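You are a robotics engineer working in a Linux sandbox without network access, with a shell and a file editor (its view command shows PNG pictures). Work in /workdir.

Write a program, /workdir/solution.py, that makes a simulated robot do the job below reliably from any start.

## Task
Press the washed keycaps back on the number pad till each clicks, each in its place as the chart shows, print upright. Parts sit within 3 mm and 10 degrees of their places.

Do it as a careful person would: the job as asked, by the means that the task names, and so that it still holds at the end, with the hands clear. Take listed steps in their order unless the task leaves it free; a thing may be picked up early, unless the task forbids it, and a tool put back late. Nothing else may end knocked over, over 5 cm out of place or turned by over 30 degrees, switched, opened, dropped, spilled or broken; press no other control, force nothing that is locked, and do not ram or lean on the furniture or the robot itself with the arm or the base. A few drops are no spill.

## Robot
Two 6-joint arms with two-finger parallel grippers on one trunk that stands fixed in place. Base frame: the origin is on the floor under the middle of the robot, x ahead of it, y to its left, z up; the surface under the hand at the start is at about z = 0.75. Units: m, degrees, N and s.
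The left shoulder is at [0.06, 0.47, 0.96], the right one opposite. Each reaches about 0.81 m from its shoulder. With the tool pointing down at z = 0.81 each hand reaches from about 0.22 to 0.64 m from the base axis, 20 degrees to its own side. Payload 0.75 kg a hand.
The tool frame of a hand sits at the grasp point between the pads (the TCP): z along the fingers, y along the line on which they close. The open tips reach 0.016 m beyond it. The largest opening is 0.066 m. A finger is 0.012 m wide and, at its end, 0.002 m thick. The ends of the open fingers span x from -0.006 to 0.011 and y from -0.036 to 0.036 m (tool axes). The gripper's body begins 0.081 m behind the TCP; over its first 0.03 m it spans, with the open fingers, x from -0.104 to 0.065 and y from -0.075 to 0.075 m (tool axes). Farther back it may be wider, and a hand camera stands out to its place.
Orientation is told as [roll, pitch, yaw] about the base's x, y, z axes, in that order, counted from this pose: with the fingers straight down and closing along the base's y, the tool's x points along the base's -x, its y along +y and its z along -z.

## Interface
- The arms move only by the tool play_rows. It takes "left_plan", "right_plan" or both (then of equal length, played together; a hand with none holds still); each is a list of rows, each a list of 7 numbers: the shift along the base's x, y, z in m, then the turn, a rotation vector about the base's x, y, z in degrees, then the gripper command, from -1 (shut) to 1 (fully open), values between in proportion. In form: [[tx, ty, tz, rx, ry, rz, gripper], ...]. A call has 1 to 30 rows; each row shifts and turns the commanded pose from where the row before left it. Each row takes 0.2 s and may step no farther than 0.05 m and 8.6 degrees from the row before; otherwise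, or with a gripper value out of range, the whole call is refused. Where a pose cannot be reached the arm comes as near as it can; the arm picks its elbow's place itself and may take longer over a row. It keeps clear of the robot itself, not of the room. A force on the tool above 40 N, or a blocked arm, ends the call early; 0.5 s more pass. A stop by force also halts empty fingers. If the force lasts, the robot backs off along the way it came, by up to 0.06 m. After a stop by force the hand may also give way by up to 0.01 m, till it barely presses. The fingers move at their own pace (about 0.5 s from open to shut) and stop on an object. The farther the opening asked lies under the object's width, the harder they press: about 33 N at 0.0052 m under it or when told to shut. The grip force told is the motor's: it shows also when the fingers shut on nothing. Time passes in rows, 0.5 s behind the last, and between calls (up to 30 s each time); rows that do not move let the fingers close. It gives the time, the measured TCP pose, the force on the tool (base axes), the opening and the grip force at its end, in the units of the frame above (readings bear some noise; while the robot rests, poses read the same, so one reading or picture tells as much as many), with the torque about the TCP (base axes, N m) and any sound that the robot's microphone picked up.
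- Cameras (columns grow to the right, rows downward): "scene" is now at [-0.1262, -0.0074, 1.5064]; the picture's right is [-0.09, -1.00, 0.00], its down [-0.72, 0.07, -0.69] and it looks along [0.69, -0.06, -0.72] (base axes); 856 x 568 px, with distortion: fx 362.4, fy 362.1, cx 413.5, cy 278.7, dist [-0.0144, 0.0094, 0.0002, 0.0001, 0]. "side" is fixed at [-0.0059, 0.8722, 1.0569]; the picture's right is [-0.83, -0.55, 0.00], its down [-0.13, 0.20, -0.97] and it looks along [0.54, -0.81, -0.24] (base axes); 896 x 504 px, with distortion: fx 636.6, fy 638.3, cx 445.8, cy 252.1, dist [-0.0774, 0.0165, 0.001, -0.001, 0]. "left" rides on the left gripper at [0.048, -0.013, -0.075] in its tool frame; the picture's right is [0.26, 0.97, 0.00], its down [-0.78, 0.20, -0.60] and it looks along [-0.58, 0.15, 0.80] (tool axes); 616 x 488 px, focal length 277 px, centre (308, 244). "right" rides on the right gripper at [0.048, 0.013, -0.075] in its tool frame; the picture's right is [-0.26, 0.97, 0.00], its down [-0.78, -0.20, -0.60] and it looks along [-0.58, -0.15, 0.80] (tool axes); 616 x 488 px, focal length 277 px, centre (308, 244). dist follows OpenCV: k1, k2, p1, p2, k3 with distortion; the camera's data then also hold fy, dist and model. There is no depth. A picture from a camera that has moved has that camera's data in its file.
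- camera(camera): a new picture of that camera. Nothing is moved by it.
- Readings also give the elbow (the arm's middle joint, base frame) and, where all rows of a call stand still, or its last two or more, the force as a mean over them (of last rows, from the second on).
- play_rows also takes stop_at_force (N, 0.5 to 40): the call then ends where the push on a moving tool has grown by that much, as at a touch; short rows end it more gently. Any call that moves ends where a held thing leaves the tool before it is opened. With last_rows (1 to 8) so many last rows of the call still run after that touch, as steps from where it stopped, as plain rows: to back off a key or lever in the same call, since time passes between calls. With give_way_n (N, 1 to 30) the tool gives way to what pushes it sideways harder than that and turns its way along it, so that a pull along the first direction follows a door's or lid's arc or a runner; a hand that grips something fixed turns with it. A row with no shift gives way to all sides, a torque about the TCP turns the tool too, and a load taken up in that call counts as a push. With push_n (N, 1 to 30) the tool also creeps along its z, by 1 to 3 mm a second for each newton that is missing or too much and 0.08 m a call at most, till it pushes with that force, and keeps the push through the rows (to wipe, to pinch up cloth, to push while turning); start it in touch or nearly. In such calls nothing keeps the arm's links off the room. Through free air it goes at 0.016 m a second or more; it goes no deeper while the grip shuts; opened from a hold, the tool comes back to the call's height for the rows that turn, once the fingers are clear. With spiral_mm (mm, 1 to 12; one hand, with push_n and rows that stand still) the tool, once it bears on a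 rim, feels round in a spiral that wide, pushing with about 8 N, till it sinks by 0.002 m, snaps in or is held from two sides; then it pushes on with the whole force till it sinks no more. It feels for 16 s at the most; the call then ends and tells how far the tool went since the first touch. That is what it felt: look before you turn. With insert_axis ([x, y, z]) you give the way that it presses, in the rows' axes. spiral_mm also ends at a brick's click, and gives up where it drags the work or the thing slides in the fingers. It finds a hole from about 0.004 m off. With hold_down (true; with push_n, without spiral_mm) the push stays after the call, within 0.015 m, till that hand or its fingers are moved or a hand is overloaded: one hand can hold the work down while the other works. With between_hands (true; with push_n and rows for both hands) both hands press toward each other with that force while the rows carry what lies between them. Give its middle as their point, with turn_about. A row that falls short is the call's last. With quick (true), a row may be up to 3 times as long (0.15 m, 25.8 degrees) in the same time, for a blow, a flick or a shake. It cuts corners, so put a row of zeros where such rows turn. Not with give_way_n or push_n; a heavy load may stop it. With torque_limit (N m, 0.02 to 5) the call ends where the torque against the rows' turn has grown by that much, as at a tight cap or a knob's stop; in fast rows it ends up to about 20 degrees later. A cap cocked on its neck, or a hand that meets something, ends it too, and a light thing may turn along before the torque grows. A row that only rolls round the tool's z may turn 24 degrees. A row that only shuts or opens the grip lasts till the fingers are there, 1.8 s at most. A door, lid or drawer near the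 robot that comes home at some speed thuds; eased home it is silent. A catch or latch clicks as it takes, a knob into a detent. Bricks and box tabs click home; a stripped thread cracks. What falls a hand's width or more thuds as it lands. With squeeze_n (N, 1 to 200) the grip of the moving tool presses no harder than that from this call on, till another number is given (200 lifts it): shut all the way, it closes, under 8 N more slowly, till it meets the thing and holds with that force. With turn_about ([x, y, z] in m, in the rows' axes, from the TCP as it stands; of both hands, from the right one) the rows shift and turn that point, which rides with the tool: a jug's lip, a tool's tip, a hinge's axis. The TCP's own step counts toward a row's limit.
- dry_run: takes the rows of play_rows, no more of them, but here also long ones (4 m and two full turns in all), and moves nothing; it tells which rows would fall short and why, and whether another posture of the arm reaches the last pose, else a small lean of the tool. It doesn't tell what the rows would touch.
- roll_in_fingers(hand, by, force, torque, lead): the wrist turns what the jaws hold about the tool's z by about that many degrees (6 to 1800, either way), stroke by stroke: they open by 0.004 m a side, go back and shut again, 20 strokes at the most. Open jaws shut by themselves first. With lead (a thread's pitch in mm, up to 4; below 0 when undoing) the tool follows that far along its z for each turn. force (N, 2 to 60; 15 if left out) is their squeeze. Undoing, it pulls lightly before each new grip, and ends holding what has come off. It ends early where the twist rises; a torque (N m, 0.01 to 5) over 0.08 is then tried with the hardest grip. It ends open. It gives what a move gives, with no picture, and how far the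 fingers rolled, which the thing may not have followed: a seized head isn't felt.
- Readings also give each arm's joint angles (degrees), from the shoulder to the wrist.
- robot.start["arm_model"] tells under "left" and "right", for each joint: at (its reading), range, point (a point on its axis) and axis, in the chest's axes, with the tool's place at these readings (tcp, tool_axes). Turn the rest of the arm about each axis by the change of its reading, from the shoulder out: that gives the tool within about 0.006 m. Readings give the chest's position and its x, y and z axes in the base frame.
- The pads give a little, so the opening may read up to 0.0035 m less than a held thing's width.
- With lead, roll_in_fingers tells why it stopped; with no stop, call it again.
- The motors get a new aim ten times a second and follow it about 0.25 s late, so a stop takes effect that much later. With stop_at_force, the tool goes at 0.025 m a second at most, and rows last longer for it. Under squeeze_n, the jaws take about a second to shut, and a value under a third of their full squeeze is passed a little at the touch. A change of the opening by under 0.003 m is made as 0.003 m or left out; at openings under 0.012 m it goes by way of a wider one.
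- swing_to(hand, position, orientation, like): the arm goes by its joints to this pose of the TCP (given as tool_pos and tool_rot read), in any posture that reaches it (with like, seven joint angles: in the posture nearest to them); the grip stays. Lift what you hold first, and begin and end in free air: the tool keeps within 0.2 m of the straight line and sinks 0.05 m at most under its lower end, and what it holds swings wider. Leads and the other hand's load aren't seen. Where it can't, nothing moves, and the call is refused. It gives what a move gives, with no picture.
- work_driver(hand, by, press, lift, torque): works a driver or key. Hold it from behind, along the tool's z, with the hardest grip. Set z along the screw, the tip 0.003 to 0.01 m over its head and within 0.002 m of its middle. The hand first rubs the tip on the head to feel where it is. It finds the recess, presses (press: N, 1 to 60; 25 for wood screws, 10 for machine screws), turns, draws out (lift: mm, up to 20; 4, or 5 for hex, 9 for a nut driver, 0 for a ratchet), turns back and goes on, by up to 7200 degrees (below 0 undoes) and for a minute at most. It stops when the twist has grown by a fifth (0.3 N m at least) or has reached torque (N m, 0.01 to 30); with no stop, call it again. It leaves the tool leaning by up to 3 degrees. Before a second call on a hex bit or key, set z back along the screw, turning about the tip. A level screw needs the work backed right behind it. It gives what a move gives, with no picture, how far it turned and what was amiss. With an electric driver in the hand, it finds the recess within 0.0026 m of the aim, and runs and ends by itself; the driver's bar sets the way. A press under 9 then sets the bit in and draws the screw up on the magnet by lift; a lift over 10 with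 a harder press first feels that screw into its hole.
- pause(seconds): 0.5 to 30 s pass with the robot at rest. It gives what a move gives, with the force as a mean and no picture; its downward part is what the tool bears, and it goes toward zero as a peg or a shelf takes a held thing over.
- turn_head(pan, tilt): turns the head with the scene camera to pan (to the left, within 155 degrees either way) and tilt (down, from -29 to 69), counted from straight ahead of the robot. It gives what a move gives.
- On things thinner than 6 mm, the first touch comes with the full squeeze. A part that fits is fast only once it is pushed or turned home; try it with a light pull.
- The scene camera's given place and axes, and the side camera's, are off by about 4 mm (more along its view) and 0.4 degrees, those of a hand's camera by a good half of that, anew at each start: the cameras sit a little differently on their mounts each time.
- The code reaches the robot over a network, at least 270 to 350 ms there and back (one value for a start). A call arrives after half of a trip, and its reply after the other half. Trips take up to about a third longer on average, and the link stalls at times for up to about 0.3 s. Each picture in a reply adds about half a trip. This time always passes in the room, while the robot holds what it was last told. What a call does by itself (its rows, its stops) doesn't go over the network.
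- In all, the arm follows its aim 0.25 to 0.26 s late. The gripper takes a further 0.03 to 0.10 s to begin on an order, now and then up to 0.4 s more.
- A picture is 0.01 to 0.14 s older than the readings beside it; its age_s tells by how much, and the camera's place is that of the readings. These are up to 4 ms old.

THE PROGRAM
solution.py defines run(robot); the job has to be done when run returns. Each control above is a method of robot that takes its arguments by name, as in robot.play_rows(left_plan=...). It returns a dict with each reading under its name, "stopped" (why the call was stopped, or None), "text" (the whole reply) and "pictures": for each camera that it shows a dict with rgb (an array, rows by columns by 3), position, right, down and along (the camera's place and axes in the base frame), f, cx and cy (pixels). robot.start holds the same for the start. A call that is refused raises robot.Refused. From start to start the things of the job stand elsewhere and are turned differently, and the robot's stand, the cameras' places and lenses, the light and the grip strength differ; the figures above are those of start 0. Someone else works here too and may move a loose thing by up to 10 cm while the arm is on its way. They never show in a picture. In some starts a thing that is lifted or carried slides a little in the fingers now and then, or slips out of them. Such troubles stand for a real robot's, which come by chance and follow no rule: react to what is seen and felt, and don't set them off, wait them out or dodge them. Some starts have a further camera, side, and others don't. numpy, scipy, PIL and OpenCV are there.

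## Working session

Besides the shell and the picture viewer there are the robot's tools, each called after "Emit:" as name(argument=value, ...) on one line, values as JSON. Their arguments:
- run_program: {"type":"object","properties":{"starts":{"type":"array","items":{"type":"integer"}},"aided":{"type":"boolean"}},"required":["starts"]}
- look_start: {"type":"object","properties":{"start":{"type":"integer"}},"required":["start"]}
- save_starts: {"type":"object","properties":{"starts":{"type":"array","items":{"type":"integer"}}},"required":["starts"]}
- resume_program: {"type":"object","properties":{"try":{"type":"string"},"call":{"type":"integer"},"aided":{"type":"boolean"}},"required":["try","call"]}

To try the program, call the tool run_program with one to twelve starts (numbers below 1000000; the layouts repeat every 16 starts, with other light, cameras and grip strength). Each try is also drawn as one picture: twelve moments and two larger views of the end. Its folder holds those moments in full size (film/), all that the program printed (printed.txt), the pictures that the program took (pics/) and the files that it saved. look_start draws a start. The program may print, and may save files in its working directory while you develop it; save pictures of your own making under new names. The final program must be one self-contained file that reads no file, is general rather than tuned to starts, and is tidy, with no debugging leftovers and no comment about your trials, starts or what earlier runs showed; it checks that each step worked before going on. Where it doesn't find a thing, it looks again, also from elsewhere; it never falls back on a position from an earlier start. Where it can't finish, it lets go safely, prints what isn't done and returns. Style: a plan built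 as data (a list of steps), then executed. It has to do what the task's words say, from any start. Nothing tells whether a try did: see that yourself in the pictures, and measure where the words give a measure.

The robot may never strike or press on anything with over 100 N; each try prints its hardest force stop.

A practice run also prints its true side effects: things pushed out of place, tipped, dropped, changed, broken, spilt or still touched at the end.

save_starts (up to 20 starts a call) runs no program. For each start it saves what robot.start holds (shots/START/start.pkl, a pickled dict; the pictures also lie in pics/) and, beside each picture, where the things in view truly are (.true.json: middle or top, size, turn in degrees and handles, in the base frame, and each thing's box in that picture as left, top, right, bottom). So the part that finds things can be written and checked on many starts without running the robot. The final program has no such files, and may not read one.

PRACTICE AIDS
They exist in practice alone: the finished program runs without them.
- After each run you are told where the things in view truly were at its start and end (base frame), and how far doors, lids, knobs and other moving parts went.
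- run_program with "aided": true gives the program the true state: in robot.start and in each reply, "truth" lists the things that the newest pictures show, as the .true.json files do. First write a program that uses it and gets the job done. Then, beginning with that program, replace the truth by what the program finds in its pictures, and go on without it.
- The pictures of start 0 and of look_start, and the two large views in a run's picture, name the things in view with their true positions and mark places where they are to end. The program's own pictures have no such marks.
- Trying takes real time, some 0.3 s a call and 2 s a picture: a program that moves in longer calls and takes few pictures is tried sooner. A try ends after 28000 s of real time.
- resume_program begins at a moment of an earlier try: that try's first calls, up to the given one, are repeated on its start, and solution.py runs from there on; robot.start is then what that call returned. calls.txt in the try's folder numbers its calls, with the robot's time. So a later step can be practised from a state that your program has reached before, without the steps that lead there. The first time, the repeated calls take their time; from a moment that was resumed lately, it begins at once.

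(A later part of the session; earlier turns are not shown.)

```bash
cd /workdir && cat s/job.py
```

```text
# ---------------------------------------------------------------- the job

SQUEEZE_FIRST, SQUEEZE = 7, 25
PRESSES = (22, 29)
DETOUR_COST = 5


class Job:
    """What is known of the pad and the caps, and the steps that the plan is made of."""

    def __init__(self, robot):
        self.robot = robot
        self.arms = [Arm(robot, 'left'), Arm(robot, 'right')]
        self.working = None  # the arm that is out of its resting place
        self.held = None  # key and pose in the tool's frame of the cap in the working hand
        self.caps = {}  # poses of the loose caps
        self.seated = set()
        self.pads = {}  # the pad's pose as each arm has it; their readings differ by millimetres and degrees
        self.trays, self.pad_hint, self.wall, self.room = [], None, None, None
        self.last_seen, self.pad_lost = {}, False

    # ------------------------------------------------------------ moving about

    @staticmethod
    def resting_place(arm):
        return shift(330, 560 * arm.side, TABLE + 210) @ DOWN

    def use(self, arm):
        """Make room for an arm: only one is out of its resting place at a time."""
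        if self.working not in (None, arm):
            self.working.go(self.resting_place(self.working))
        self.working = arm

    def look_at(self, point, height=85, angles=(0, 45, -45, 90, -90), arms=None):
        """Bring the handier camera over a point of the table. Gives the arm and its picture, or None."""
        options = []
        for arm, angle, lean in itertools.product(arms or self.arms, angles, (0, 20, -20)):
            outward = np.degrees(np.arctan2(*(point - arm.shoulder[:2])[::-1]))
            tool = shift(*point, TABLE + 15) @ yaw(outward + angle) @ pitch(lean) @ shift(10, 0, height - 15) @ DOWN @ shift(*-TIP)
            cost = strain(arm, tool, self.wall) + (lean - 5) ** 2 / 300 + abs(angle - angles[0]) / 45
            options.append((cost + 0.5 * (arm is not self.working), arm, tool))
        cost, arm, tool = min(options, key=lambda option: option[0])
        if not np.isfinite(cost):
            return None
        self.use(arm)
        arm.gap = OPEN
        arm.go(tool)
        return arm, arm.look()

    # ------------------------------------------------------------ finding things

    def wake(self):
        """Swing both arms aside and measure how their cameras sit."""
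        for arm in self.arms:
            arm.swing(self.resting_place(arm))
        for arm in self.arms:
            self.use(arm)
            for y, angle in (330, 90), (250, 90), (250, 130), (150, 60):
                arm.go(shift(290, y * arm.side, TABLE + 100) @ yaw(-angle * arm.side) @ DOWN)
                if arm.calibrate(arm.look()):
                    break
            arm.go(self.resting_place(arm))
            self.working = None

    def survey_table(self):
        """Find the trays and the free part of the table with the head camera."""
        for pan, tilt in (0, 52), (15, 48), (-15, 48):
            self.robot.turn_head(pan=pan, tilt=tilt)
            self.trays, self.pad_hint, self.room = overview(self.robot.camera(camera='scene')['pictures']['scene'])
            if len(self.trays) == 2:
                break
        if not self.trays:
            raise Trouble('no tray is to be seen')
        far = np.vstack([tray[np.argsort(tray[:, 0])[2:]] for tray in self.trays])
        self.wall = np.polyfit(far[:, 1], far[:, 0], 1)
        dbg('trays', [t.mean(0) for t in self.trays], 'pad', self.pad_hint, 'wall', self.wall)  #dbg

    def table_points(self, first):
        """Points that cover the table in front of the robot, from the nearest to a given one."""
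        points = [np.array([x, y]) for y in range(-480, 481, 120) for x in np.linspace(290, np.polyval(self.wall, y) - 40, 3)]
        return [first] + sorted(points, key=lambda point: norm(point - first))

    def note_pad(self, arm, pad):
        if not self.pads or norm((pad - self.pads[arm])[:2, 3]) > 15:
            self.pads = dict.fromkeys(self.arms, pad)
        self.pads[arm] = pad

    def locate_pad(self):
        middle = np.mean([tray.mean(0) for tray in self.trays], 0)
        first = self.pads[self.working or self.arms[0]][:2, 3] if self.pads else middle if self.pad_hint is None else self.pad_hint
        for point in self.table_points(first):
            if sight := self.look_at(point, 110):
                arm, view = sight
                pad = find_pad(view, shift(*point, TABLE - PAD_FOOT), 110, self.seated)
                if pad is not None:
                    dbg('PAD', to_vector(pad))  #dbg
                    self.pads, self.pad_lost = dict.fromkeys(self.arms, pad), False
                    return
        raise Trouble('the pad is not to be found')

    def loose(self):
        return [key for key in CHART if key not in self.seated]

    def note_caps(self, found):
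        self.caps = {key: pose for key, pose in self.caps.items()
                     if all(norm((pose - other)[:2, 3]) > 20 for other in found.values())} | found
        self.last_seen.update({key: pose[:2, 3] for key, pose in found.items()})

    def spot_caps(self, point, radius):
        if sight := self.look_at(point):
            self.note_caps(find_caps(sight[1], self.loose(), shift(*point, TABLE + CAP_HEIGHT + 3), radius))

    def locate_caps(self):
        """Read the caps on the trays."""
        for tray in self.trays:
            for corner in tray:
                if len(self.caps) < len(self.loose()):
                    self.spot_caps(tray.mean(0) + 0.33 * (corner - tray.mean(0)), 80)
        dbg('CAPS', len(self.caps))  #dbg

    def search(self, key):
        """Look for a cap all over the table, starting where it was last."""
        for point in self.table_points(self.last_seen.get(key, self.trays[0].mean(0))):
            self.spot_caps(point, 110)
            if key in self.caps:
                return
        raise Trouble(f'the {key} cap is not to be found')

    def sight_cap(self, arm, key, close):
        """Measure a loose cap that should lie under the hand."""
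        view, near = arm.look(), self.caps.pop(key)
        found = find_caps(view, [key], near, 4, 0) if close else find_caps(view, self.loose(), near, 25)
        self.note_caps(found if key in found else find_caps(view, self.loose(), near, 110))
        if key not in found or norm(to_vector(inv(near) @ found[key]) / [30, 30, 20, 40, 40, 40]) > 1:
            raise Trouble(f'the {key} cap is not where it was')
        return found[key]

    def sight_held(self, arm, view):
        """Measure how the cap sits in the fingers."""
        key, held = self.held
        before = arm.pose @ held
        fits = [fit_cap(view, key, before, before, (3, 3, 3, 1.5, 1.5, 1.5))]
        if fits[0][1] < 0.85:
            fits += [fit_cap(view, key, hint, before, (15, 15, 15, 5, 5, 5))
                     for _, hint in legend_hints(view, [key], before, 4, 30)[:3]]
        pose, match, share = max(fits, key=lambda fit: fit[1] + 0.3 * fit[2])
        dbg('      held', key, 'match %.2f share %.2f' % (match, share), to_vector(inv(before) @ pose), 'opening', arm.opening, 'tip', carry(inv(pose) @ arm.pose, TIP))  #dbg
        log('held', key=key, before=before, pose=pose)  #dbg
        if match < 0.65:
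            raise Trouble(f'the {key} cap does not sit in the fingers as it should')
        self.held = key, inv(arm.pose) @ pose

    def has_slid(self, arm, view):
        key, held = self.held
        before = arm.pose @ held
        pose, match = fit_print(view, key, before, (0.2, 0.2, 1, 1, 1, 0.1))
        dbg('      track %.2f' % match, to_vector(inv(before) @ pose)[2:5])  #dbg
        return match < 0.65 or norm(to_vector(inv(before) @ pose)[2:5] / [2.5, 0.35, 0.35]) > 1

    def sight_pad(self, arm, view, close):
        """Measure the pad under the hand; if it is not where it was, look for it in the same picture."""
        before = self.pads[arm]
        if self.held:
            view = view.without([(arm.pose @ self.held[1], SHAPES[self.held[0]])])
        pad, count = fit_pad(view, before, self.seated, *([(0.7, 0.7, 1, 1.5, 1.5, 1), 3] if close else []))
        if count < (2 if close else 5):
            pad = find_pad(view, before, 120, self.seated)
        if pad is None:
            self.pad_lost = True
            raise Trouble('the pad is not where it was')
        log('pad', before=before, pose=pad, seated=set(self.seated))  #dbg
        self.note_pad(arm, pad)
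        return pad

    # ------------------------------------------------------------ planning a cap's way

    def free_spots(self):
        """Poses for a cap on the bare table, well away from everything else."""
        points = MAP[::20, ::15][(self.room[::20, ::15] > 45) & (MAP[::20, ::15, 0] < np.polyval(self.wall, MAP[::20, ::15, 1]) - 100)]
        pad = next(iter(self.pads.values()))
        points = [point for point in points if abs(point[1]) < 330 and norm(point[:2] - pad[:2, 3]) > 130
                  and all(norm(point[:2] - cap[:2, 3]) > 60 for cap in self.caps.values())]
        return np.array([shift(*point[:2], TABLE + CAP_HEIGHT) @ yaw(angle) for point in points for angle in range(0, 360, 30)])

    def route(self, key):
        """The arm and grip for a cap, and the spot where it has to be put down for another grip, if any."""
        crowding = crowding_costs(key, self.seated)
        take = {arm: GRIP_COSTS + handling_costs(arm, self.caps[key], self.wall) for arm in self.arms}
        seat = {arm: crowding + handling_costs(arm, self.pads[arm] @ place(key), self.wall) for arm in self.arms}
        routes = [(cost, arm, grip, None) for arm in self.arms for grip, cost in enumerate(take[arm] + seat[arm])]
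        spots = self.free_spots()
        if len(spots):
            at_spots = {arm: handling_costs(arm, spots, self.wall) for arm in self.arms}
            onward = np.min([(GRIP_COSTS + at_spots[arm] + seat[arm]).min(1) for arm in self.arms], 0)
            for arm in self.arms:
                costs = DETOUR_COST + take[arm] + at_spots[arm] + onward[:, None] + spots[:, :1, 3] / 200
                spot, grip = np.unravel_index(costs.argmin(), costs.shape)
                routes.append((costs[spot, grip], arm, grip, spots[spot]))
        cost, arm, grip, spot = min(routes, key=lambda route: route[0])
        dbg('ROUTE', key, 'cost %.1f' % cost, arm.hand, QUARTERS[grip], LEANS[grip], None if spot is None else to_vector(spot), 't=%d' % (_time.time() - _T0))  #dbg
        if not np.isfinite(cost):
            raise Trouble(f'the {key} cap or its place is out of reach')
        crowded = spot is None and is_crowded(key, QUARTERS[grip], self.seated)
        dbg('    crowded' * bool(crowded))  #dbg
        return arm, grip_pose(QUARTERS[grip], LEANS[grip], SHALLOW if crowded else DEEP), spot

    # ------------------------------------------------------------ handling a cap

    def pick(self, arm, key, grip):
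        self.use(arm)
        arm.gap = 2 * np.max(SHAPES[key] @ grip[:3, 1]) + 10
        arm.go(raised(self.caps[key] @ grip))
        cap = self.sight_cap(arm, key, False)
        arm.approach(cap @ grip, grip_depth(inv(grip)) + 8)
        tool = self.sight_cap(arm, key, True) @ grip
        for _ in range(5):
            error = arm.nudge(tool, TIP)
            dbg('      grasp error', error, error @ tool[:3, :3])  #dbg
            if abs(error @ tool[:3, 1]) < 1 and norm(error[:2]) < 1.5 and abs(error[2]) < 0.9:
                break
        arm.set_gap(0, squeeze_n=SQUEEZE_FIRST)
        arm.set_gap(0, squeeze_n=SQUEEZE)
        self.held = key, inv(arm.pose) @ self.caps.pop(key)
        if arm.opening < 8:
            raise Trouble(f'the fingers missed the {key} cap')
        arm.go(raised(arm.pose), pace=20)
        self.sight_held(arm, arm.look())
        if grip_depth(self.held[1]) < 1.8:
            raise Trouble(f'the {key} cap is held by its very edge')

    def holding(self, arm, cap):
        """The tool's pose that brings the held cap to a pose, leaning a little if the arm falls short."""
        outward = yaw(np.degrees(np.arctan2(*(cap[:2, 3] - arm.shoulder[:2])[::-1])))
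        pivot = shift(*carry(cap, SOCKET)) @ outward
        for lean in range(7):
            tool = pivot @ pitch(-lean) @ inv(pivot) @ cap @ inv(self.held[1])
            if arm.inverse(tool)[1] < np.radians(66.5):
                return tool
        raise Trouble(f'the {self.held[0]} cap cannot be brought there in this grip')

    def steer(self, arm, cap, free=True):
        """Bring the held cap's socket to where a close pose has it. Gives the error that is left."""
        return arm.nudge(cap @ inv(self.held[1]), carry(self.held[1], SOCKET), free)

    def let_go(self, arm):
        """Open the fingers, barely so where they hold high up, and lift them off the cap."""
        depth = grip_depth(self.held[1])
        arm.set_gap(arm.opening + (8 if depth > 6.5 else 3.5))
        self.held = None
        arm.rise(depth + 6)

    def put_down(self, arm, spot):
        key = self.held[0]
        arm.go(raised(self.holding(arm, spot)))
        if self.has_slid(arm, view := arm.look()):
            self.sight_held(arm, view)
        arm.approach(self.holding(arm, spot), 12)
        for lower in range(3, 30, 6):
            error = self.steer(arm, shift(0, 0, -lower) @ spot, False)
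            dbg('      down', lower, error, arm.reply[arm.hand + '_contact_force'])  #dbg
            if error[2] > 4:
                break
        arm.relax()
        cap = arm.pose @ self.held[1]
        self.note_caps({key: levelled(cap, cap[2, 3])})
        self.let_go(arm)
        arm.go(raised(arm.pose), pace=20)

    def hover(self, arm, over):
        """Bring the held cap high over a place of the pad, and measure both."""
        for _ in range(3):
            arm.go(raised(self.holding(arm, self.pads[arm] @ over)))
            if self.has_slid(arm, view := arm.look()):
                self.sight_held(arm, view)
            pad = self.sight_pad(arm, view, False)
            if norm((raised(self.holding(arm, pad @ over)) - arm.pose)[:2, 3]) < 20:
                return pad
        raise Trouble('the pad keeps moving')

    def line_up(self, arm, key):
        """Bring the held cap to just over its stem. True if it is there."""
        over = place(key, STEM_TOP + CAP_HEIGHT)
        arm.approach(self.holding(arm, self.hover(arm, over) @ over @ shift(0, 0, -2)), 9)
        for _ in range(5):
            if self.has_slid(arm, view := arm.look()):
                return False
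            pad = self.sight_pad(arm, view, True)
            off = inv(pad @ over) @ arm.pose @ self.held[1]
            x, y, z = carry(off, SOCKET) - SOCKET
            dbg('    over', np.array([x, y, z]), to_vector(off)[:3])  #dbg
            if np.hypot(x, y) < 0.75 and z < 3.5 and abs(heading(off)) < 2:
                return True
            if np.hypot(x, y) > 8:
                return False
            for _ in range(3):
                error = self.steer(arm, pad @ over @ shift(0, 0, 2))
                dbg('      steer', error)  #dbg
                if norm(error[:2]) < 0.7 and error[2] < 1.2:
                    break
        return False

    @staticmethod
    def press_until_click(arm):
        goal = arm.joints
        for force in PRESSES:
            if not arm.clicked:
                arm.press(goal, force)
        arm.relax()

    def press_home(self, arm, key):
        """Lower the held cap on to its stem and press. True if it has found the stem."""
        arm.clicked = False
        error = self.steer(arm, self.pads[arm] @ place(key), False)
        dbg('    contact', error, arm.reply[arm.hand + '_contact_force'], arm.opening)  #dbg
        self.press_until_click(arm)
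        if arm.clicked:
            return True
        self.sight_held(arm, view := arm.look())
        off = carry(inv(self.sight_pad(arm, view, True) @ place(key)) @ arm.pose @ self.held[1], SOCKET) - SOCKET
        dbg('    NO CLICK at', off)  #dbg
        return norm(off[:2]) < 1.5 and off[2] < 2.3

    def seat(self, arm, key):
        """Press the held cap on to its stem till it clicks; if need be, once more with the shut fingers."""
        for _ in range(3):
            if self.line_up(arm, key) and self.press_home(arm, key):
                break
            dbg('RETRY', key)  #dbg
            arm.rise(10)
        else:
            raise Trouble(f'the {key} cap did not find its stem')
        on_top = shift(0, 0, grip_depth(self.held[1]) - 0.5) @ arm.pose
        self.let_go(arm)
        if not arm.clicked:
            arm.set_gap(0)
            arm.nudge(shift(0, 0, 3) @ on_top, TIP)
            error = arm.nudge(on_top, TIP, False)
            dbg('    FINGERTIP', error)  #dbg
            self.press_until_click(arm)
            arm.rise(8)
        arm.go(raised(arm.pose), pace=20)
        if not arm.clicked:
            self.note_caps({key: self.pads[arm] @ place(key)})
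            raise Trouble(f'the {key} cap did not click')
        self.seated.add(key)
        self.sight_pad(arm, arm.look(), False)

    def mount(self, key):
        """Bring a cap from wherever it lies on to its stem."""
        for _ in range(4):
            if self.pad_lost:
                self.locate_pad()
            if key in self.seated:
                return
            if key not in self.caps:
                self.search(key)
            arm, grip, spot = self.route(key)
            self.pick(arm, key, grip)
            if spot is None:
                self.seat(arm, key)
            else:
                self.put_down(arm, spot)
        if key not in self.seated:
            raise Trouble(f'no grip was found that brings the {key} cap to its place')

    def recover(self):
        """After trouble: get the hand clear and empty."""
        arm = self.working
        if arm is None:
            return
        if self.held:
            self.last_seen[self.held[0]] = arm.pose[:2, 3]
        if arm.aim is None:
            arm.get_clear()
        elif carry(arm.pose, TIP)[2] < CRUISE - 10:
            arm.rise(12)
            arm.go(raised(arm.pose), pace=20)
        arm.look()  #dbg
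        if self.held and arm.opening > 8:
            spots = self.free_spots()
            costs = strain(arm, spots @ inv(self.held[1]), self.wall) + norm((spots - arm.pose)[:, :2, 3], axis=1) / 100
            self.put_down(arm, spots[costs.argmin()])
        self.held = None

    def rest(self):
        self.use(None)


# In this order all but the last three caps can be held on two sides that have no neighbour yet.
ORDER = ['four', 'six', 'lock', 'star', 'dot', 'five', 'slash', 'minus', 'zero',
         'seven', 'nine', 'one', 'three', 'enter', 'eight', 'two', 'plus']
PLAN = [('wake',), ('survey_table',), ('locate_caps',), ('locate_pad',), *[('mount', key) for key in ORDER], ('rest',)]


def run(robot):
    job, troubles = Job(robot), 0
    for name, *arguments in PLAN:
        for attempt in range(3):
            try:
                getattr(job, name)(*arguments)
                break
            except Trouble as trouble:
                dbg('TROUBLE', trouble)  #dbg
                print('trouble:', str(trouble)[:90])
                troubles += 1
                if troubles > 7 or 'pad is not to be found' in str(trouble): return
                job.recover()
                if 'found' in str(trouble): break
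    print('done', len(job.seated))
```

```bash
cd /workdir && cat s/scene.py && cat lib.py sm.sh t7.py ed.py && ls runs && ls runs/025* | head -40
```

```text
# ---------------------------------------------------------------- the table from the head camera

TABLE = 750
MAP_SCALE = 0.5
MAP = grid(350, 800, MAP_SCALE) + [550, 0, TABLE]


def top_view(picture):
    """The head camera's picture laid out on the table, and where it has any."""
    axes = np.array([picture['right'], picture['down'], picture['along']])
    seen = (MAP - 1000 * np.array(picture['position'])) @ axes.T
    flat = seen[..., :2] / np.maximum(seen[..., 2:], 1)
    x, y = np.moveaxis(flat, -1, 0)
    k1, k2, p1, p2, k3 = picture.get('dist', np.zeros(5))
    r2 = x * x + y * y
    flat = flat * (1 + r2 * (k1 + r2 * (k2 + r2 * k3)))[..., None]
    flat += np.stack([2 * p1 * x * y + p2 * (r2 + 2 * x * x), 2 * p2 * x * y + p1 * (r2 + 2 * y * y)], -1)
    pixels = flat * [picture['f'], picture.get('fy', picture['f'])] + [picture['cx'], picture['cy']]
    inside = (r2 < 4) & np.all((pixels >= 0) & (pixels < picture['rgb'].shape[1::-1]), -1)
    return sample(picture['rgb'].astype(np.float32), pixels, cv2.INTER_LINEAR), inside


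def patches(mask):
    """The table points of each connected patch of a mask, the largest first."""
    count, labels = cv2.connectedComponents(mask.astype(np.uint8))
    return sorted((MAP[labels == label, :2].astype(np.float32) for label in range(1, count)), key=len, reverse=True)


def overview(picture):
    """The corners of each tray, the middle of the pad if its red stems show, and for each point of
    the map how far the bare table reaches around it."""
    top, inside = top_view(picture)
    grey = top.mean(2)
    white = np.median(top[inside & (grey > np.percentile(grey[inside], 70))], 0)
    red, green, blue = np.moveaxis(blur(top / white, 1), -1, 0)
    total = red + green + blue + 0.1
    bluish = inside & ((blue - red) / total > 0.1) & (total < 1.8)
    bluish = cv2.morphologyEx(bluish.astype(np.uint8), cv2.MORPH_OPEN, np.ones((5, 5)))
    trays = [cv2.boxPoints(cv2.minAreaRect(patch)) for patch in patches(bluish)[:2]
             if len(patch) > 15000 * MAP_SCALE ** 2]
    crimson = inside & ((red - green - abs(green - blue)) / total > 0.04) & (total < 1.2)
    stems = patches(cv2.morphologyEx(crimson.astype(np.uint8), cv2.MORPH_CLOSE, np.ones((11, 11))))
    pad = stems[0].mean(0) if stems and len(stems[0]) > 1200 * MAP_SCALE ** 2 else None
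    room = cv2.distanceTransform((inside & (total > 1.8)).astype(np.uint8), cv2.DIST_L2, 5) / MAP_SCALE
    return trays, pad, room
import pickle,sys,glob,json,os,time
for f in os.environ.get('PARTS','head legends geo parts see scene arm').split(): exec(compile(open(f's/{f}.py').read(),f's/{f}.py','exec'))
np.set_printoptions(suppress=True,linewidth=200,precision=2)
from mont import mont
def camT(p):
    R=np.array([p['right'],p['down'],p['along']]).T
    u,s,v=np.linalg.svd(R); T=np.eye(4); T[:3,:3]=u@v; T[:3,3]=np.array(p['position'])*1000; return T
VERB=True
def dbg(*a):
    if VERB: print(*a)
cv2.setNumThreads(1)
def logs(run):
    L=[]
    with open(f'runs/{run}/log.pkl','rb') as f:
        while 1:
            try: L.append(pickle.load(f))
            except EOFError: break
    looks=[e for e in L if e['kind']=='look']; files=sorted([f for f in glob.glob(f'runs/{run}/pics/*.png') if 'left' in f or 'right' in f],key=lambda f:int(os.path.basename(f).split('_')[0])); files=[f for f in files if not os.path.basename(f).startswith('000')]
    for e,f in zip(looks,files[-len(looks):] if len(files)>=len(looks) else files): e['file']=f
    return L
def view_of(e):
    rgb=cv2.imread(e['file'])[...,::-1]; assert int(rgb.sum())==e['sum']
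    return View(rgb,e['pose']@e['mount']).without([(e['pose'],f) for f in fingers(FINGER,e['opening'])],3)
def mkarm(h):
    class R: start=pickle.load(open('shots/0/start.pkl','rb'))
    return Arm(R,h)
#!/bin/bash
# compact summary of a run's log
awk '/^ROUTE/{printf "\n%d %s %s %s q%s l%s %s", NR,$2,$4,substr($5,1,1),$6,$7,($8=="None"?"":"relay")} /crowded/{printf " CROWD"} /held /&&/tip/{d=$NF; sub(/\]/,"",d); if(d=="")d=$(NF-1); printf " d%s m%s",d,$4} /press /{printf " p%s%s",$2,($NF=="click"?"*":"")} /RETRY/{printf " RETRY"} /NO CLICK/{$1="";$2="";$3="";printf " NOCLICK%s",$0} /FINGERTIP/{printf " TIP"} /^TROUBLE/{printf " !%d:%s",NR,substr($0,9,70)} /heard/{printf " {%s}",$0} END{print ""}' runs/$1/dbg.txt | sed 's/  */ /g'
exec(open('lib.py').read())
ims=[]; cache={}
for a in sys.argv[1:]:
    run,n=a.split(':'); run=glob.glob('runs/%s_start%s'%tuple(run.split('/')))[0][5:]
    if run not in cache: cache[run]=[e for e in logs(run) if e['kind']=='look']
    im=cv2.imread(cache[run][int(n)-1]['file'])
    if os.environ.get('Z'): im=cv2.resize(im[90:290,190:430],None,fx=1.75,fy=1.75,interpolation=cv2.INTER_CUBIC)
    else: im=cv2.resize(im,(420,333),interpolation=cv2.INTER_AREA)
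    cv2.putText(im,a,(5,20),0,0.6,(0,0,255),2); ims.append(im)
mont(ims,'v/a.png',3)
def sub(f,a,b):
    s=open(f).read(); assert a in s,(f,a); open(f,'w').write(s.replace(a,b))
def between(f,a,b,new):
    s=open(f).read(); i=s.index(a); j=s.index(b,i+1) if b else len(s); open(f,'w').write(s[:i]+new+s[j:])
002_start0
003_start0
004_start16
005_start0
006_start0
007_start0
008_start0
009_start0
010_start0
011_start0
012_start0
013_start0
014_start0
015_start0
016_start0
017_start0
018_start0
019_start0
019_start19
019_start39
020_start0
021_start0
021_start1
021_start2
022_start0
023_start0
024_start0
025_start0
025_start1
025_start3
025_start4
025_start5
025_start6
026_start1
027_start1
runs/025_start0:
calls.txt
dbg.txt
film
film.png
log.pkl
pics
printed.txt
solution.py

runs/025_start1:
calls.txt
dbg.txt
film
film.png
log.pkl
pics
printed.txt
solution.py

runs/025_start3:
calls.txt
dbg.txt
film
film.png
log.pkl
pics
printed.txt
solution.py

runs/025_start4:
calls.txt
dbg.txt
film
film.png
log.pkl
pics
printed.txt
solution.py
```

View /workdir/start0/pics/000_scene.png

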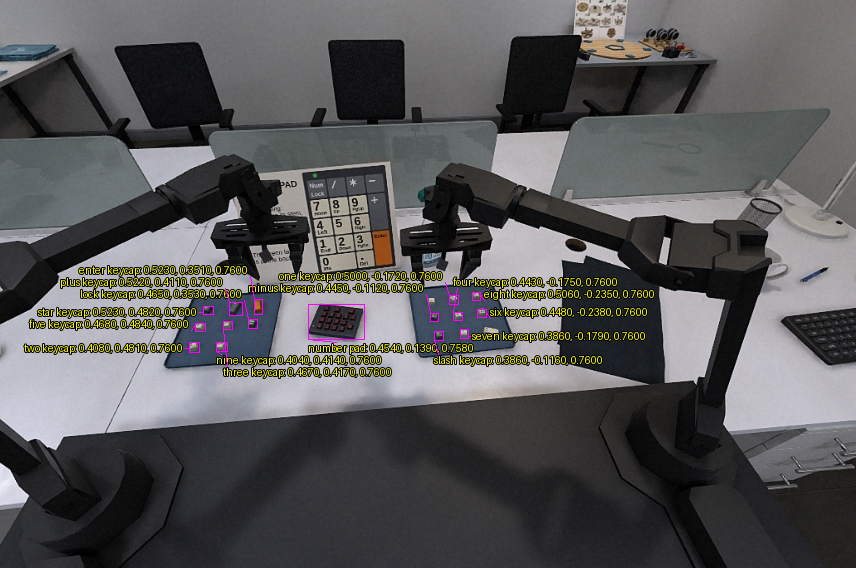

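```bash
cd /workdir && for s in 0 1 3; do echo "=== $s"; ./sm.sh 025_start$s; done
```

```text
=== 0

47 four 7.2 r q90 l0 relay d-9.35 m0.89
59 four 0.7 l q270 l0 d-8.9 m0.91 p22*
93 six 7.2 r q90 l0 relay d-9.01 m0.95
107 six 0.7 l q0 l0 d-8.64 m0.91 p22*
132 lock 0.7 l q90 l0 d-8.5 m0.95 p22*
166 star 2.3 l q0 l0 d-9.65 m0.93 p22 p29 d-12.19 m0.91 NOCLICK [0.3 0.24 0.19] TIP p22*
201 dot 7.5 r q270 l5 relay d-9.76 m0.94
214 dot 0.4 l q270 l0 d-9.01 m0.90 p22*
251 five 1.3 l q0 l0 d-9.52 m0.95 p22*
289 slash 7.6 r q180 l0 relay d-9.4 m0.93
303 slash 1.1 l q0 l0 d-9.5 m0.79 p22*
335 minus 8.1 r q90 l0 relay d-8.8 m0.94
349 minus 1.7 l q0 l-5 d-7.94 m0.76 p22*
376 zero 7.8 r q180 l0 relay d-9.15 m0.96
389 zero 1.3 l q180 l5 d-8.79 m0.91 p22 p29*
423 seven 7.3 r q180 l0 relay d-9.26 m0.93
435 seven 0.8 l q90 l0 d-8.36 m0.89 p22*
465 nine 1.1 l q90 l5 d-8.62 m0.95 p22 p29*
492 one 8.0 r q180 l5 relay d-8.81 m0.96
504 one 0.6 l q270 l0 d-9.89 m0.93 p22*
531 three 0.7 l q270 l0 d-8.13 m0.94 p22*
563 enter 2.5 l q0 l-5 d-8.47 m0.87 p22 p29*
591 eight 13.8 r q180 l5 relay d-9.18 m0.96
604 eight 5.8 l q90 l0 CROWD d-4.71 m0.93 p22* !628:the pad is not where it was { NOTE ['heard: pop, pop', 'stops so far: 1, the hardest at 40 N', 'stopped in row 4 (left hand): the force on the tool passed its limit at 40 N (the readings are from after the stop); the commanded pose is now the measured one'] 49.6 [457.84 41.76 795.92]} !658:the left arm was stopped in row 4 (left hand): the force on the tool p { NOTE ['heard: thud', 'stops so far: 1, the hardest at 40 N'] 66.0 [457.91 133.97 855.89]}
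671 two 6.1 l q180 l0 CROWD d-5.92 m0.93 p22*
729 plus 12.3 l q90 l-20 CROWD d-3.45 m0.89 d-3.81 m0.61 !756:the plus cap does not sit in the fingers as it should
770 plus 9.0 l q90 l-20 CROWD d-2.57 m0.87 d-2.91 m0.61 !795:the plus cap does not sit in the fingers as it should
809 plus 9.0 l q90 l-20 CROWD d-2.83 m0.85 d-3.16 m0.60 !832:the plus cap does not sit in the fingers as it should
=== 1

46 four 2.2 r q90 l-10 d-8.48 m0.92 p22*
72 six 2.3 r q270 l10 d-7.71 m0.94 p22 p29*
100 lock 0.8 l q90 l5 d-9.54 m0.92 p22*
127 star 4.0 l q0 l-15 d-8.37 m0.92 p22 p29 d-10.54 m0.89 NOCLICK [-1.3 -2.41 3.81] RETRY d-9.71 m0.70 RETRY RETRY !235:the star cap did not find its stem
241 star 2.9 l q0 l-15 d-6.82 m0.67 RETRY RETRY d-2.34 m0.67 RETRY !353:the star cap did not find its stem
359 star 3.0 l q0 l-15 d-6.43 m0.92 d-6.66 m0.69 RETRY RETRY d-2.86 m0.71 RETRY !458:the star cap did not find its stem
463 dot 2.6 r q270 l10 d-8.71 m0.85 d-6.4 m0.85 p22*
491 five 2.7 l q180 l15 d-5.72 m0.96 { NOTE ['heard: thud', 'stopped in row 28 (left hand): the held thing left the tool; the commanded pose is now the measured one'] 0.0 [516.25 172.89 831.52]} !505:the left arm was stopped in row 28 (left hand): the held thing left th
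524 five 4.3 r q180 l15 d-10.53 m0.75 !534:the right arm was stopped in row 4 (right hand): the force on the tool
=== 3

50 four 7.7 r q90 l-5 relay d-8.9 m0.96
63 four 0.9 l q270 l0 d-10.24 m0.94 p22*
91 six 8.7 r q90 l0 relay d-8.41 m0.95
104 six 2.2 l q0 l-10 d-8.59 m0.95 p22 p29*
150 lock 1.2 l q90 l-5 d-8.87 m0.94 p22*
178 star 4.6 l q0 l-15 d-6.82 m0.94 d-6.61 m0.55 !194:the star cap does not sit in the fingers as it should
200 star 2.9 l q0 l-15 d-7.87 m0.79 d-8.09 m0.55 !213:the star cap does not sit in the fingers as it should
219 star 2.9 l q0 l-15 d-8.49 m0.82 d-8.62 m0.59 !231:the star cap does not sit in the fingers as it should
237 dot 18.7 r q270 l30 relay d-7.35 m0.95
250 dot 1.8 l q0 l-10 d-9.08 m0.93 p22*
285 five 1.7 l q0 l-5 d-8.89 m0.96 p22*
312 slash 9.0 r q270 l5 relay d-8.5 m0.95
325 slash 2.0 l q180 l10 d-9.23 m0.95 p22*
351 minus 13.2 r q270 l15 relay d-8.78 m0.95
364 minus 4.3 l q0 l-20 d-6.56 m0.79 p22 p29*
392 zero 7.8 r q180 l0 relay d-7.5 m0.96
409 zero 1.4 l q0 l0 d-8.79 m0.97 p22*
436 seven 7.1 r q180 l0 relay d-8.35 m0.93
451 seven 0.7 l q90 l0 d-8.84 m0.95 p22*
477 nine 7.1 l q270 l20 d-8.5 m0.96 p22*
513 one 11.0 r q90 l-20 relay d-6.03 m0.95
530 one 0.7 l q270 l0 d-8.54 m0.94 p22*
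573 three 2.8 l q270 l10 d-7.98 m0.95 p22*
609 enter 3.0 l q0 l-10 d-7.78 m0.80 p22 p29*
656 eight 14.5 r q270 l10 relay d-8.14 m0.96
670 eight 6.6 l q90 l-5 CROWD d-3.55 m0.96 p22 p29*
702 two 6.3 l q0 l0 CROWD !705:the two cap is not where it was { NOTE ['heard: pop, pop'] 65.60000000000001 [295.47 109.97 835.87]} !735:the two cap is not to be found
737 plus 8.5 l q0 l-15 CROWD d-1.87 m0.95 RETRY d-0.11 m0.80 !775:the left arm was stopped in row 3 (left hand): the held thing left the
```

```bash
cd /workdir && for s in 4 5 6; do echo "=== $s"; ./sm.sh 025_start$s; done; for s in 0 1 2; do echo "=== 021 $s"; ./sm.sh 021_start$s; done
```

```text
=== 4

49 four 7.4 r q90 l0 relay d-8.61 m0.97
63 four 0.7 l q270 l0 d-8.54 m0.93 p22*
89 six 7.4 r q90 l0 relay d-9.17 m0.96
102 six 0.9 l q270 l0 d-9.61 m0.96 p22*
127 lock 0.7 l q90 l0 d-8.76 m0.92 p22 p29*
155 star 3.1 l q180 l0 d-10.55 m0.91 p22*
196 dot 14.4 r q0 l25 relay d-7.32 m0.95
209 dot 0.9 l q270 l-5 d-11.51 m0.87 p22 p29*
249 five 1.5 l q180 l5 d-10.06 m0.95 p22*
283 slash 6.6 l q180 l20 !287:the slash cap is not where it was
289 slash 9.8 r q0 l15 relay !295:the slash cap is not where it was
301 slash 8.4 r q180 l-5 relay d-9.37 m0.94
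313 slash 1.6 l q180 l5 d-8.92 m0.93 RETRY d-9.99 m0.94 RETRY d-10.82 m0.82 p22*
367 minus 11.6 l q0 l-30 d-7.93 m0.84 !388:the pad is not where it was
406 minus 5.3 l q0 l-20 d-7.86 m0.84 p22*
453 zero 7.7 r q180 l0 relay d-8.76 m0.96
465 zero 1.2 l q180 l5 !468:the zero cap is not where it was
473 zero 1.2 l q180 l5 d-7.89 m0.95 p22*
520 seven 7.3 r q180 l0 relay d-10.64 m0.94
532 seven 0.9 l q90 l0 d-9.46 m0.95 p22*
562 nine 1.3 l q90 l5 d-9.2 m0.94 p22*
591 one 8.4 r q270 l10 relay d-9.97 m0.97
607 one 0.6 l q270 l0 d-10.97 m0.96 p22*
645 three 0.8 l q270 l0 d-8.97 m0.94 p22*
674 enter 5.6 l q0 l-20 d-6.73 m0.73 p22 p29*
708 eight 6.4 l q270 l0 CROWD !711:the eight cap is not where it was
727 eight 12.5 r q180 l0 relay d-9.66 m0.95
743 eight 5.9 l q90 l0 CROWD !751:the left arm was stopped in row 1 (left hand): the held thing left the
753 eight 5.9 l q90 l5 CROWD d-2.86 m0.96 p22 p29*
783 two 6.7 l q270 l0 CROWD !791:the left arm was stopped in row 1 (left hand): the held thing left the
793 two 6.7 l q270 l0 CROWD d-4.38 m0.93 p22*
822 plus 10.8 l q0 l-15 CROWD d-2.43 m0.90 p22 p29 d-4.74 m0.90 NOCLICK [-1.41 -0.46 2.79] RETRY p22 p29 d-4.35 m0.90 NOCLICK [-1.34 -0.39 2.21] TIP p22 p29 !891:the plus cap did not click
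=== 5

52 four 1.7 r q180 l10 d-7.6 m0.91 p22*
84 six 7.5 r q0 l0 relay d-9.36 m0.93
97 six 1.0 l q270 l-5 !102:the six cap is not where it was
107 six 1.5 l q0 l10 !116:the left arm was stopped in row 5 (left hand): the held thing left the !176:the six cap is not to be found
178 lock 0.8 l q180 l0 d-8.85 m0.95 p22*
204 star 1.1 l q0 l5 d-8.31 m0.92 p22*
235 dot 6.7 r q180 l25 d-8. m0.88 p22*
263 five 2.0 l q0 l10 d-7.51 m0.96 p22 p29*
289 slash 2.1 r q180 l10 d-8.32 m0.86 p22*
318 minus 4.8 r q0 l-20 d-7.12 m0.86 p22*
353 zero 2.5 r q180 l15 d-9.09 m0.92 p22 p29 d-12.39 m0.93 NOCLICK [ 0. -0.03 2.99] RETRY p22*
404 seven 1.7 r q90 l10 d-8.38 m0.91 p22*
433 nine 1.3 l q90 l0 d-8.98 m0.95 { NOTE ['heard: thud'] 15.5 [426.76 33.91 825.12]} d-4.53 m0.94 p22*
467 one 6.7 r q180 l10 CROWD d-3.26 m0.91 p22*
502 three 2.4 l q270 l-10 d-8.36 m0.94 d-2.52 m0.94 !523:the left arm was stopped in row 5 (left hand): the held thing left the
528 three 2.2 l q270 l-10 d-7.87 m0.94 p22*
555 enter 1.9 l q0 l10 !561:the enter cap is not where it was
568 enter 1.9 l q0 l10 d-9.27 m0.90 p22*
595 eight 7.2 r q180 l10 CROWD d-4.06 m0.94 p22*
648 two 8.2 l q0 l15 CROWD d-1.99 m0.94 !664:the two cap cannot be brought there in this grip
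669 two 13.0 l q0 l0 relay d-8.72 m0.92
681 two 6.5 r q180 l10 CROWD d-5.42 m0.86 p22 p29*
712 plus 7.3 l q0 l15 CROWD !715:the right arm was stopped in row 5 (right hand): the force on the tool
719 plus 7.3 l q0 l15 CROWD d-6.94 m0.94 d-4.82 m0.91 !744:the pad is not where it was
=== 6

49 four 7.2 r q180 l0 relay !59:the four cap is not where it was
61 four 7.2 r q180 l0 relay d-9.01 m0.95
75 four 0.7 l q180 l0 d-8.4 m0.91 p22*
102 six 7.2 r q0 l0 relay d-8.62 m0.96
115 six 0.7 l q270 l0 d-8.7 m0.92 p22*
144 lock 0.6 l q180 l0 d-9. m0.84 p22*
178 star 1.5 l q0 l5 d-10.14 m0.84 p22*
206 dot 9.4 r q270 l10 relay d-9.42 m0.92
219 dot 1.4 l q270 l-10 d-9.66 m0.78 p22 p29*
253 five 0.8 l q180 l0 d-9.14 m0.92 p22*
283 slash 7.3 r q180 l0 relay d-10.23 m0.91
296 slash 0.8 l q180 l0 d-10.02 m0.84 RETRY d-11.64 m0.87 p22 p29 d-15.55 m0.90 NOCLICK [-1.21 -1.85 3.36] RETRY p22*
355 minus 7.0 r q90 l0 relay d-8.45 m0.91
368 minus 0.6 l q0 l0 d-9.7 m0.84 p22*
416 zero 13.7 r q90 l0 relay d-8.14 m0.97
429 zero 7.2 l q270 l-10 CROWD d-3.39 m0.93 p22 p29*
479 seven 7.8 r q90 l0 relay d-8.53 m0.95
492 seven 1.4 l q270 l0 d-9.52 m0.89 p22*
520 nine 1.4 l q270 l0 d-8.43 m0.89 p22*
546 one 9.1 r q180 l0 relay d-8.01 m0.95
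562 one 1.1 l q270 l-5 d-12.15 m0.91 p22 p29*
593 three 1.0 l q270 l0 d-8.86 m0.88 p22*
655 enter 1.7 l q0 l5 d-8.92 m0.79 p22*
686 eight 5.8 l q180 l0 CROWD !698:the left arm was stopped in row 1 (left hand): the held thing left the
700 eight 5.8 l q180 l0 CROWD !703:the eight cap is not where it was
707 eight 5.8 l q180 l0 CROWD !718:the fingers missed the eight cap
720 two 6.6 l q0 l5 CROWD d-9.64 m0.87 !758:the pad is not where it was
772 two 6.0 l q270 l-5 CROWD d-10.6 m0.87 RETRY d-11.33 m0.81 p22 p29 d-11.59 m0.85 NOCLICK [-0.16 0.13 6.43] RETRY p22 !831:the left arm was stopped in row 7 (left hand): the force on the tool p
847 two 5.8 l q270 l-5 CROWD d-10.61 m0.84 p22 p29 d-9.78 m0.87 NOCLICK [ 0.2 -0.72 4.4 ] RETRY RETRY d-11.48 m0.83 p22 p29 d-11.68 m0.86 NOCLICK [-0.15 -0.09 6.59] RETRY !934:the two cap did not find its stem
950 plus 5.9 l q0 l5 CROWD d-9.79 m0.85 p22 p29 d-8.64 m0.86 NOCLICK [ 0.26 -0.44 3.78] RETRY RETRY !1070:the pad is not where it was
=== 021 0

47 five 1.1 l q90 l0 d-5.09 m0.95 { NOTE ['heard: snap']} p22*
74 two 1.5 l q0 l0 d-4.51 m0.93 { NOTE ['heard: snap']} p22*
101 eight 8.7 r q180 l5 relay d-4.7 m0.96
113 eight 0.8 l q90 l0 d-4.42 m0.88 { NOTE ['heard: snap']} p22*
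141 four 7.5 r q90 l0 relay d-4.32 m0.96
154 four 1.1 l q270 l0 !156:the four cap is not where it was
159 four 1.1 l q270 l0 !161:the four cap is not where it was
164 four 1.1 l q270 l0 !166:the four cap is not where it was
167 six 7.1 r q90 l0 relay d-4.89 m0.95
178 six 0.6 l q0 l0 d-3.83 m0.91 { NOTE ['heard: snap']} p22*
220 one 8.5 r q180 l5 relay d-4.13 m0.96
232 one 0.9 l q270 l0 !242:the left arm was stopped: stopped in row 1 (left hand): the held thing
=== 021 1

47 five 2.4 l q180 l10 d-4.78 m0.95 { NOTE ['heard: snap']} p22*
75 two 5.3 l q180 l15 d-4.09 m0.93 p22 p29
=== 021 2

50 five 0.7 l q180 l0 d-4.72 m0.94 { NOTE ['heard: snap']} p22*
77 two 1.3 l q180 l0 d-4. m0.92 { NOTE ['heard: snap']} p22*
104 eight 8.8 r q270 l10 relay d-4.6 m0.94
115 eight 0.5 l q90 l0 d-3.2 m0.96 { NOTE ['heard: snap']} p22*
143 four 7.3 r q180 l0 relay d-4.74 m0.93
154 four 0.8 l q180 l-5 d-4.67 m0.95 { NOTE ['heard: snap']} p22*
180 six 7.5 r q90 l0 relay d-4.26 m0.91
193 six 1.0 l q0 l5 d-4.92 m0.96 { NOTE ['heard: snap']} p22*
223 one 10.1 r q180 l10 relay d-3.45 m0.94
236 one 1.0 l q180 l0 !243:the left arm was stopped: stopped in row 3 (left hand): the held thing
246 one 1.0 l q180 l0 d-3.58 m0.95 { NOTE ['heard: snap']} p22*
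275 three 1.6 l q270 l5 d-4.14 m0.93 { NOTE ['heard: snap']} p22*
312 seven 7.4 r q90 l5 relay d-3.73 m0.93
323 seven 1.4 l q90 l10 d-3.03 m0.95 { NOTE ['heard: snap']} p22*
349 nine 1.1 l q90 l0 d-4.33 m0.93 { NOTE ['heard: snap']} p22*
376 slash 6.9 r q90 l5 relay !379:the slash cap is not where it was
383 slash 6.9 r q90 l5 relay d-3.48 m0.95
394 slash 0.9 l q90 l10 d-1.62 m0.93 { NOTE ['heard: snap']} p22*
421 star 4.2 l q0 l5 d-5.12 m0.87 { NOTE ['heard: snap']} p22*
449 lock 0.9 l q90 l0 d-3.34 m0.91 { NOTE ['heard: snap']} p22*
475 minus 7.2 r q90 l0 relay d-4.98 m0.92
490 minus 0.8 l q0 l0 d-4.04 m0.83 { NOTE ['heard: snap']} p22*
520 dot 8.3 r q270 l10 relay d-4.23 m0.94
535 dot 1.3 l q270 l10 d-4.86 m0.93 p22 { NOTE ['heard: snap']} p29*
568 zero 7.7 r q180 l5 relay d-4.29 m0.94
583 zero 1.8 l q180 l10 d-4.24 m0.95 { NOTE ['heard: snap']} p22*
617 plus 2.8 l q0 l5 d-4.75 m0.92 { NOTE ['heard: snap']} p22*
650 enter 2.9 l q270 l5 d-4.39 m0.91 p22 { NOTE ['heard: snap']} p29*
```

```bash
cd /workdir && head -30 runs/025_start0/calls.txt | cut -c1-200; wc -l runs/025_start0/calls.txt; tail -3 runs/025_start0/calls.txt | cut -c1-200; sed -n 44,95p runs/025_start0/dbg.txt | cut -c1-170; ls x; tail -40 solution.py
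```

```text
1 2.1 s swing_to
2 4.5 s swing_to
3 8.8 s play_rows
4 9.1 s camera
5 13.5 s play_rows
6 17.8 s play_rows
7 18.1 s camera
8 22.6 s play_rows
9 24.0 s turn_head
10 24.3 s camera
11 27.7 s play_rows
12 28.0 s camera
13 32.3 s play_rows
14 32.7 s camera
15 40.6 s play_rows
16 40.9 s camera
17 46.5 s play_rows
18 46.8 s camera
19 50.8 s play_rows
20 55.7 s play_rows
21 56.1 s camera
22 59.3 s play_rows
23 59.6 s camera
24 63.7 s play_rows
25 64.0 s camera
26 69.6 s play_rows
27 74.6 s play_rows
28 75.0 s camera
29 80.7 s play_rows
30 85.3 s play_rows
741 runs/025_start0/calls.txt
739 1417.9 s play_rows
740 1419.9 s play_rows
741 1425.8 s play_rows
      pad 10 of 11 score 0.80 miss 0.09 edge 0.80/85 [-1.36 -0.32 -0.92 -1.7  -0.26  2.02]
      pad 8 of 16 score 0.80 miss 0.09 edge 0.23/88 [ 1.33  0.28 -4.88 -2.6  -1.61  0.99]
PAD [ -0.22   1.28 -14.84 450.52 138.55 772.84]
ROUTE four cost 7.2 right 90 0 [  0.     0.     0.   290.     0.   762.36] t=85

    look 11 right t=93
      found four match 0.96 share 1.00 sharp 1.8 [  -1.17    1.23  -87.16  440.89 -179.73  767.46]
    look 12 right t=96
      found four match 0.97 share 1.00 sharp 2.5 [  -1.23    1.16  -87.26  443.17 -179.67  767.88]
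      grasp error [-0.53  0.51  0.17] [ 0.51  0.53 -0.16]
    look 13 right t=107
      held four match 0.89 share 0.97 [ 0.93  0.03  0.07 -0.68  1.45  0.77] opening 16.7 tip [ 0.03 -1.53 -9.35]
    look 14 right t=113
      track 0.94 [0.09 0.02 0.09]
      down 3 [-0.1   0.75  4.95] [-2.8, -4.9, 3.4]
ROUTE four cost 0.7 left 270 0 None t=127

    look 15 left t=138
      found four match 0.94 share 0.84 sharp 2.0 [  1.74   1.3    0.46 286.27  14.82 761.67]
    look 16 left t=144
      found four match 0.94 share 0.90 sharp 2.6 [  1.44   1.54   0.56 287.48  14.14 762.05]
      grasp error [ 0.06  1.26 -1.12] [1.23 0.11 1.15]
      grasp error [ 0.26 -0.7  -0.99] [-0.72  0.28  0.97]
      grasp error [ 0.17 -0.89 -0.16] [-0.89  0.16  0.13]
    look 17 left t=159
      held four match 0.91 share 1.00 [ 0.66 -0.15  0.26 -0.21  1.31  0.15] opening 16.299999999999997 tip [-0.01 -1.25 -8.9 ]
    look 18 left t=164
      track 0.93 [-0.01 -0.    0.04]
      pad 12 of 12 score 0.98 miss 0.03 edge 0.99/90 [-0.02  0.07  0.26  1.58 -0.18 -1.35]
    look 19 left t=168
      track 0.92 [-0.04 -0.01  0.05]
      pad 11 of 11 score 0.99 miss 0.05 edge 0.99/93 [ 0.04 -0.07 -0.    1.05  0.99  0.19]
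    over [-0.92 -0.09  7.34] [ 0.1  -0.04 -0.09]
      steer [-0.43  0.67  2.47]
      steer [-0.82  0.9  -1.08]
      steer [-0.52  0.55 -0.87]
    look 20 left t=178
      track 0.93 [-0.04 -0.01  0.06]
      pad 10 of 10 score 0.98 miss 0.05 edge 0.99/95 [-0.07 -0.1  -0.04  0.24 -0.25 -0.02]
    over [-0.86  0.63  1.19] [ 0.42  0.18 -0.15]
      steer [ 0.02 -0.   -0.25]
    look 21 left t=183
      track 0.93 [-0.04 -0.01  0.05]
      pad 10 of 10 score 0.98 miss 0.04 edge 0.99/93 [-0.05 -0.12  0.05  0.25 -0.03  0.11]
    over [-0.21  0.06  1.69] [ 0.26  0.07 -0.13]
    contact [-0.03  0.23  1.06] [-0.9, 2.2, 1.3] 16.299999999999997
      press 22 [2.8, -3.7, 19.0] opening 16.299999999999997 click
    look 22 left t=200
      pad 13 of 13 score 0.98 miss 0.05 edge 1.00/90 [ 0.17  0.41 -0.03 -1.39 -0.26 -0.27]
ROUTE six cost 7.2 right 90 0 [  0.     0.   -60.   290.     0.   762.36] t=200

    look 23 right t=209
arm0.py
core.py
exp.py
pre.py
pre2.py
vis0.py
def run(robot):
    def show(t, r):
        print(t, r['left_tool_pos'], [r['left_joint angles'][i] for i in (1,3,5)], r['left_contact_force'][0])
    def go(d, z=0, n=1, wait=0): return robot.play_rows(left_plan=[[0.67*d/1000/n,-0.74*d/1000/n,z/1000/n,0,0,0,-1]]*n+[[0,0,0,0,0,0,-1]]*wait)
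    show('start', robot.start)
    for i in range(7): show('in', go(-0.7))
    for i in range(7): show('out', go(0.7))
    show('in5', go(-5)); show('out5', go(5)); show('in5 slow', go(-5,n=5)); show('out5 slow', go(5,n=5))
    for z in 10,-10,10,-10: show(z, go(0,z))
```

```bash
cd /workdir && sed -n 107,135p runs/025_start5/dbg.txt | cut -c1-170; grep -h "found " runs/025_start*/dbg.txt runs/021_start*/dbg.txt | grep match | awk '{printf "%.2f\n", int($4*50)/50}' | sort | uniq -c
```

```text
ROUTE six cost 1.5 left 0 10 None t=227

    look 29 left t=232
      found six match 0.96 share 0.98 sharp 1.8 [  0.75  -1.53  27.72 268.16  31.47 760.56]
      found zero match 0.76 share 0.54 sharp 1.9 [   3.51   -3.72 -153.29  252.22   28.25  763.9 ]
    look 30 left t=236
      found six match 0.97 share 0.97 sharp 2.6 [  0.2   -1.73  27.11 266.85  31.23 762.26]
      grasp error [-0.28  0.61 -0.59] [-0.12  0.67  0.58]
      NOTE ['stopped in row 5 (left hand): the held thing left the tool; the commanded pose is now the measured one'] 0.0 [263.8   32.46 825.7 ]
TROUBLE the left arm was stopped in row 5 (left hand): the held thing left the tool; the commanded pose is now the measured one
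    look 31 left t=249
    look 32 left t=254
    look 33 left t=260
    look 34 left t=267
    look 35 right t=279
    look 36 right t=285
    look 37 left t=302
      found lock match 0.96 share 0.90 sharp 1.8 [   1.29    1.04 -103.45  470.87  204.1   766.61]
    look 38 left t=308
    look 39 right t=320
    look 40 left t=334
      found nine match 0.97 share 1.00 sharp 2.1 [ -0.99  -0.42 166.09 406.38 266.96 766.42]
      found five match 0.97 share 1.00 sharp 1.8 [  0.45  -1.43 -97.8  473.38 334.75 768.11]
      found two match 0.97 share 1.00 sharp 2.2 [  1.77  -0.1  -70.45 413.2  333.09 767.85]
      found three match 0.96 share 1.00 sharp 1.6 [   1.51    0.82 -179.06  470.52  266.9   767.06]
      found lock match 0.95 share 0.91 sharp 1.5 [   1.79    1.38 -103.96  466.65  202.46  765.46]
      found plus match 0.91 share 0.97 sharp 1.4 [   3.46   -2.01 -106.62  527.6   258.36  765.12]
      found enter match 0.73 share 1.00 sharp 1.3 [  0.91  -2.31 -76.31 525.81 197.93 765.37]
    look 41 right t=348
      5 0.72
      4 0.74
      7 0.76
      4 0.78
      4 0.80
      4 0.82
      9 0.84
     15 0.86
     21 0.88
     42 0.90
     61 0.92
    181 0.94
    268 0.96
     72 0.98
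```

```bash
cd /workdir && ls runs/025_start5/film; grep -n "look" runs/025_start3/dbg.txt | awk -F: '$1>695 && $1<740' | head -8
```

```text
00_0s.png
01_41s.png
02_92s.png
03_138s.png
04_197s.png
05_326s.png
06_455s.png
07_706s.png
08_827s.png
09_970s.png
10_1208s.png
11_1359s.png
697:    look 174 left t=1821
704:    look 175 left t=1842
706:    look 176 left t=1848
707:    look 177 left t=1859
708:    look 178 left t=1867
709:    look 179 left t=1876
710:    look 180 left t=1886
711:    look 181 left t=1894
```

```bash
cd /workdir && python t7.py 025/5:30 025/5:31 025/5:32 025/5:33 025/3:174 025/3:175 025/3:176 025/0:159 025/0:160
```

```text
(no output)
```

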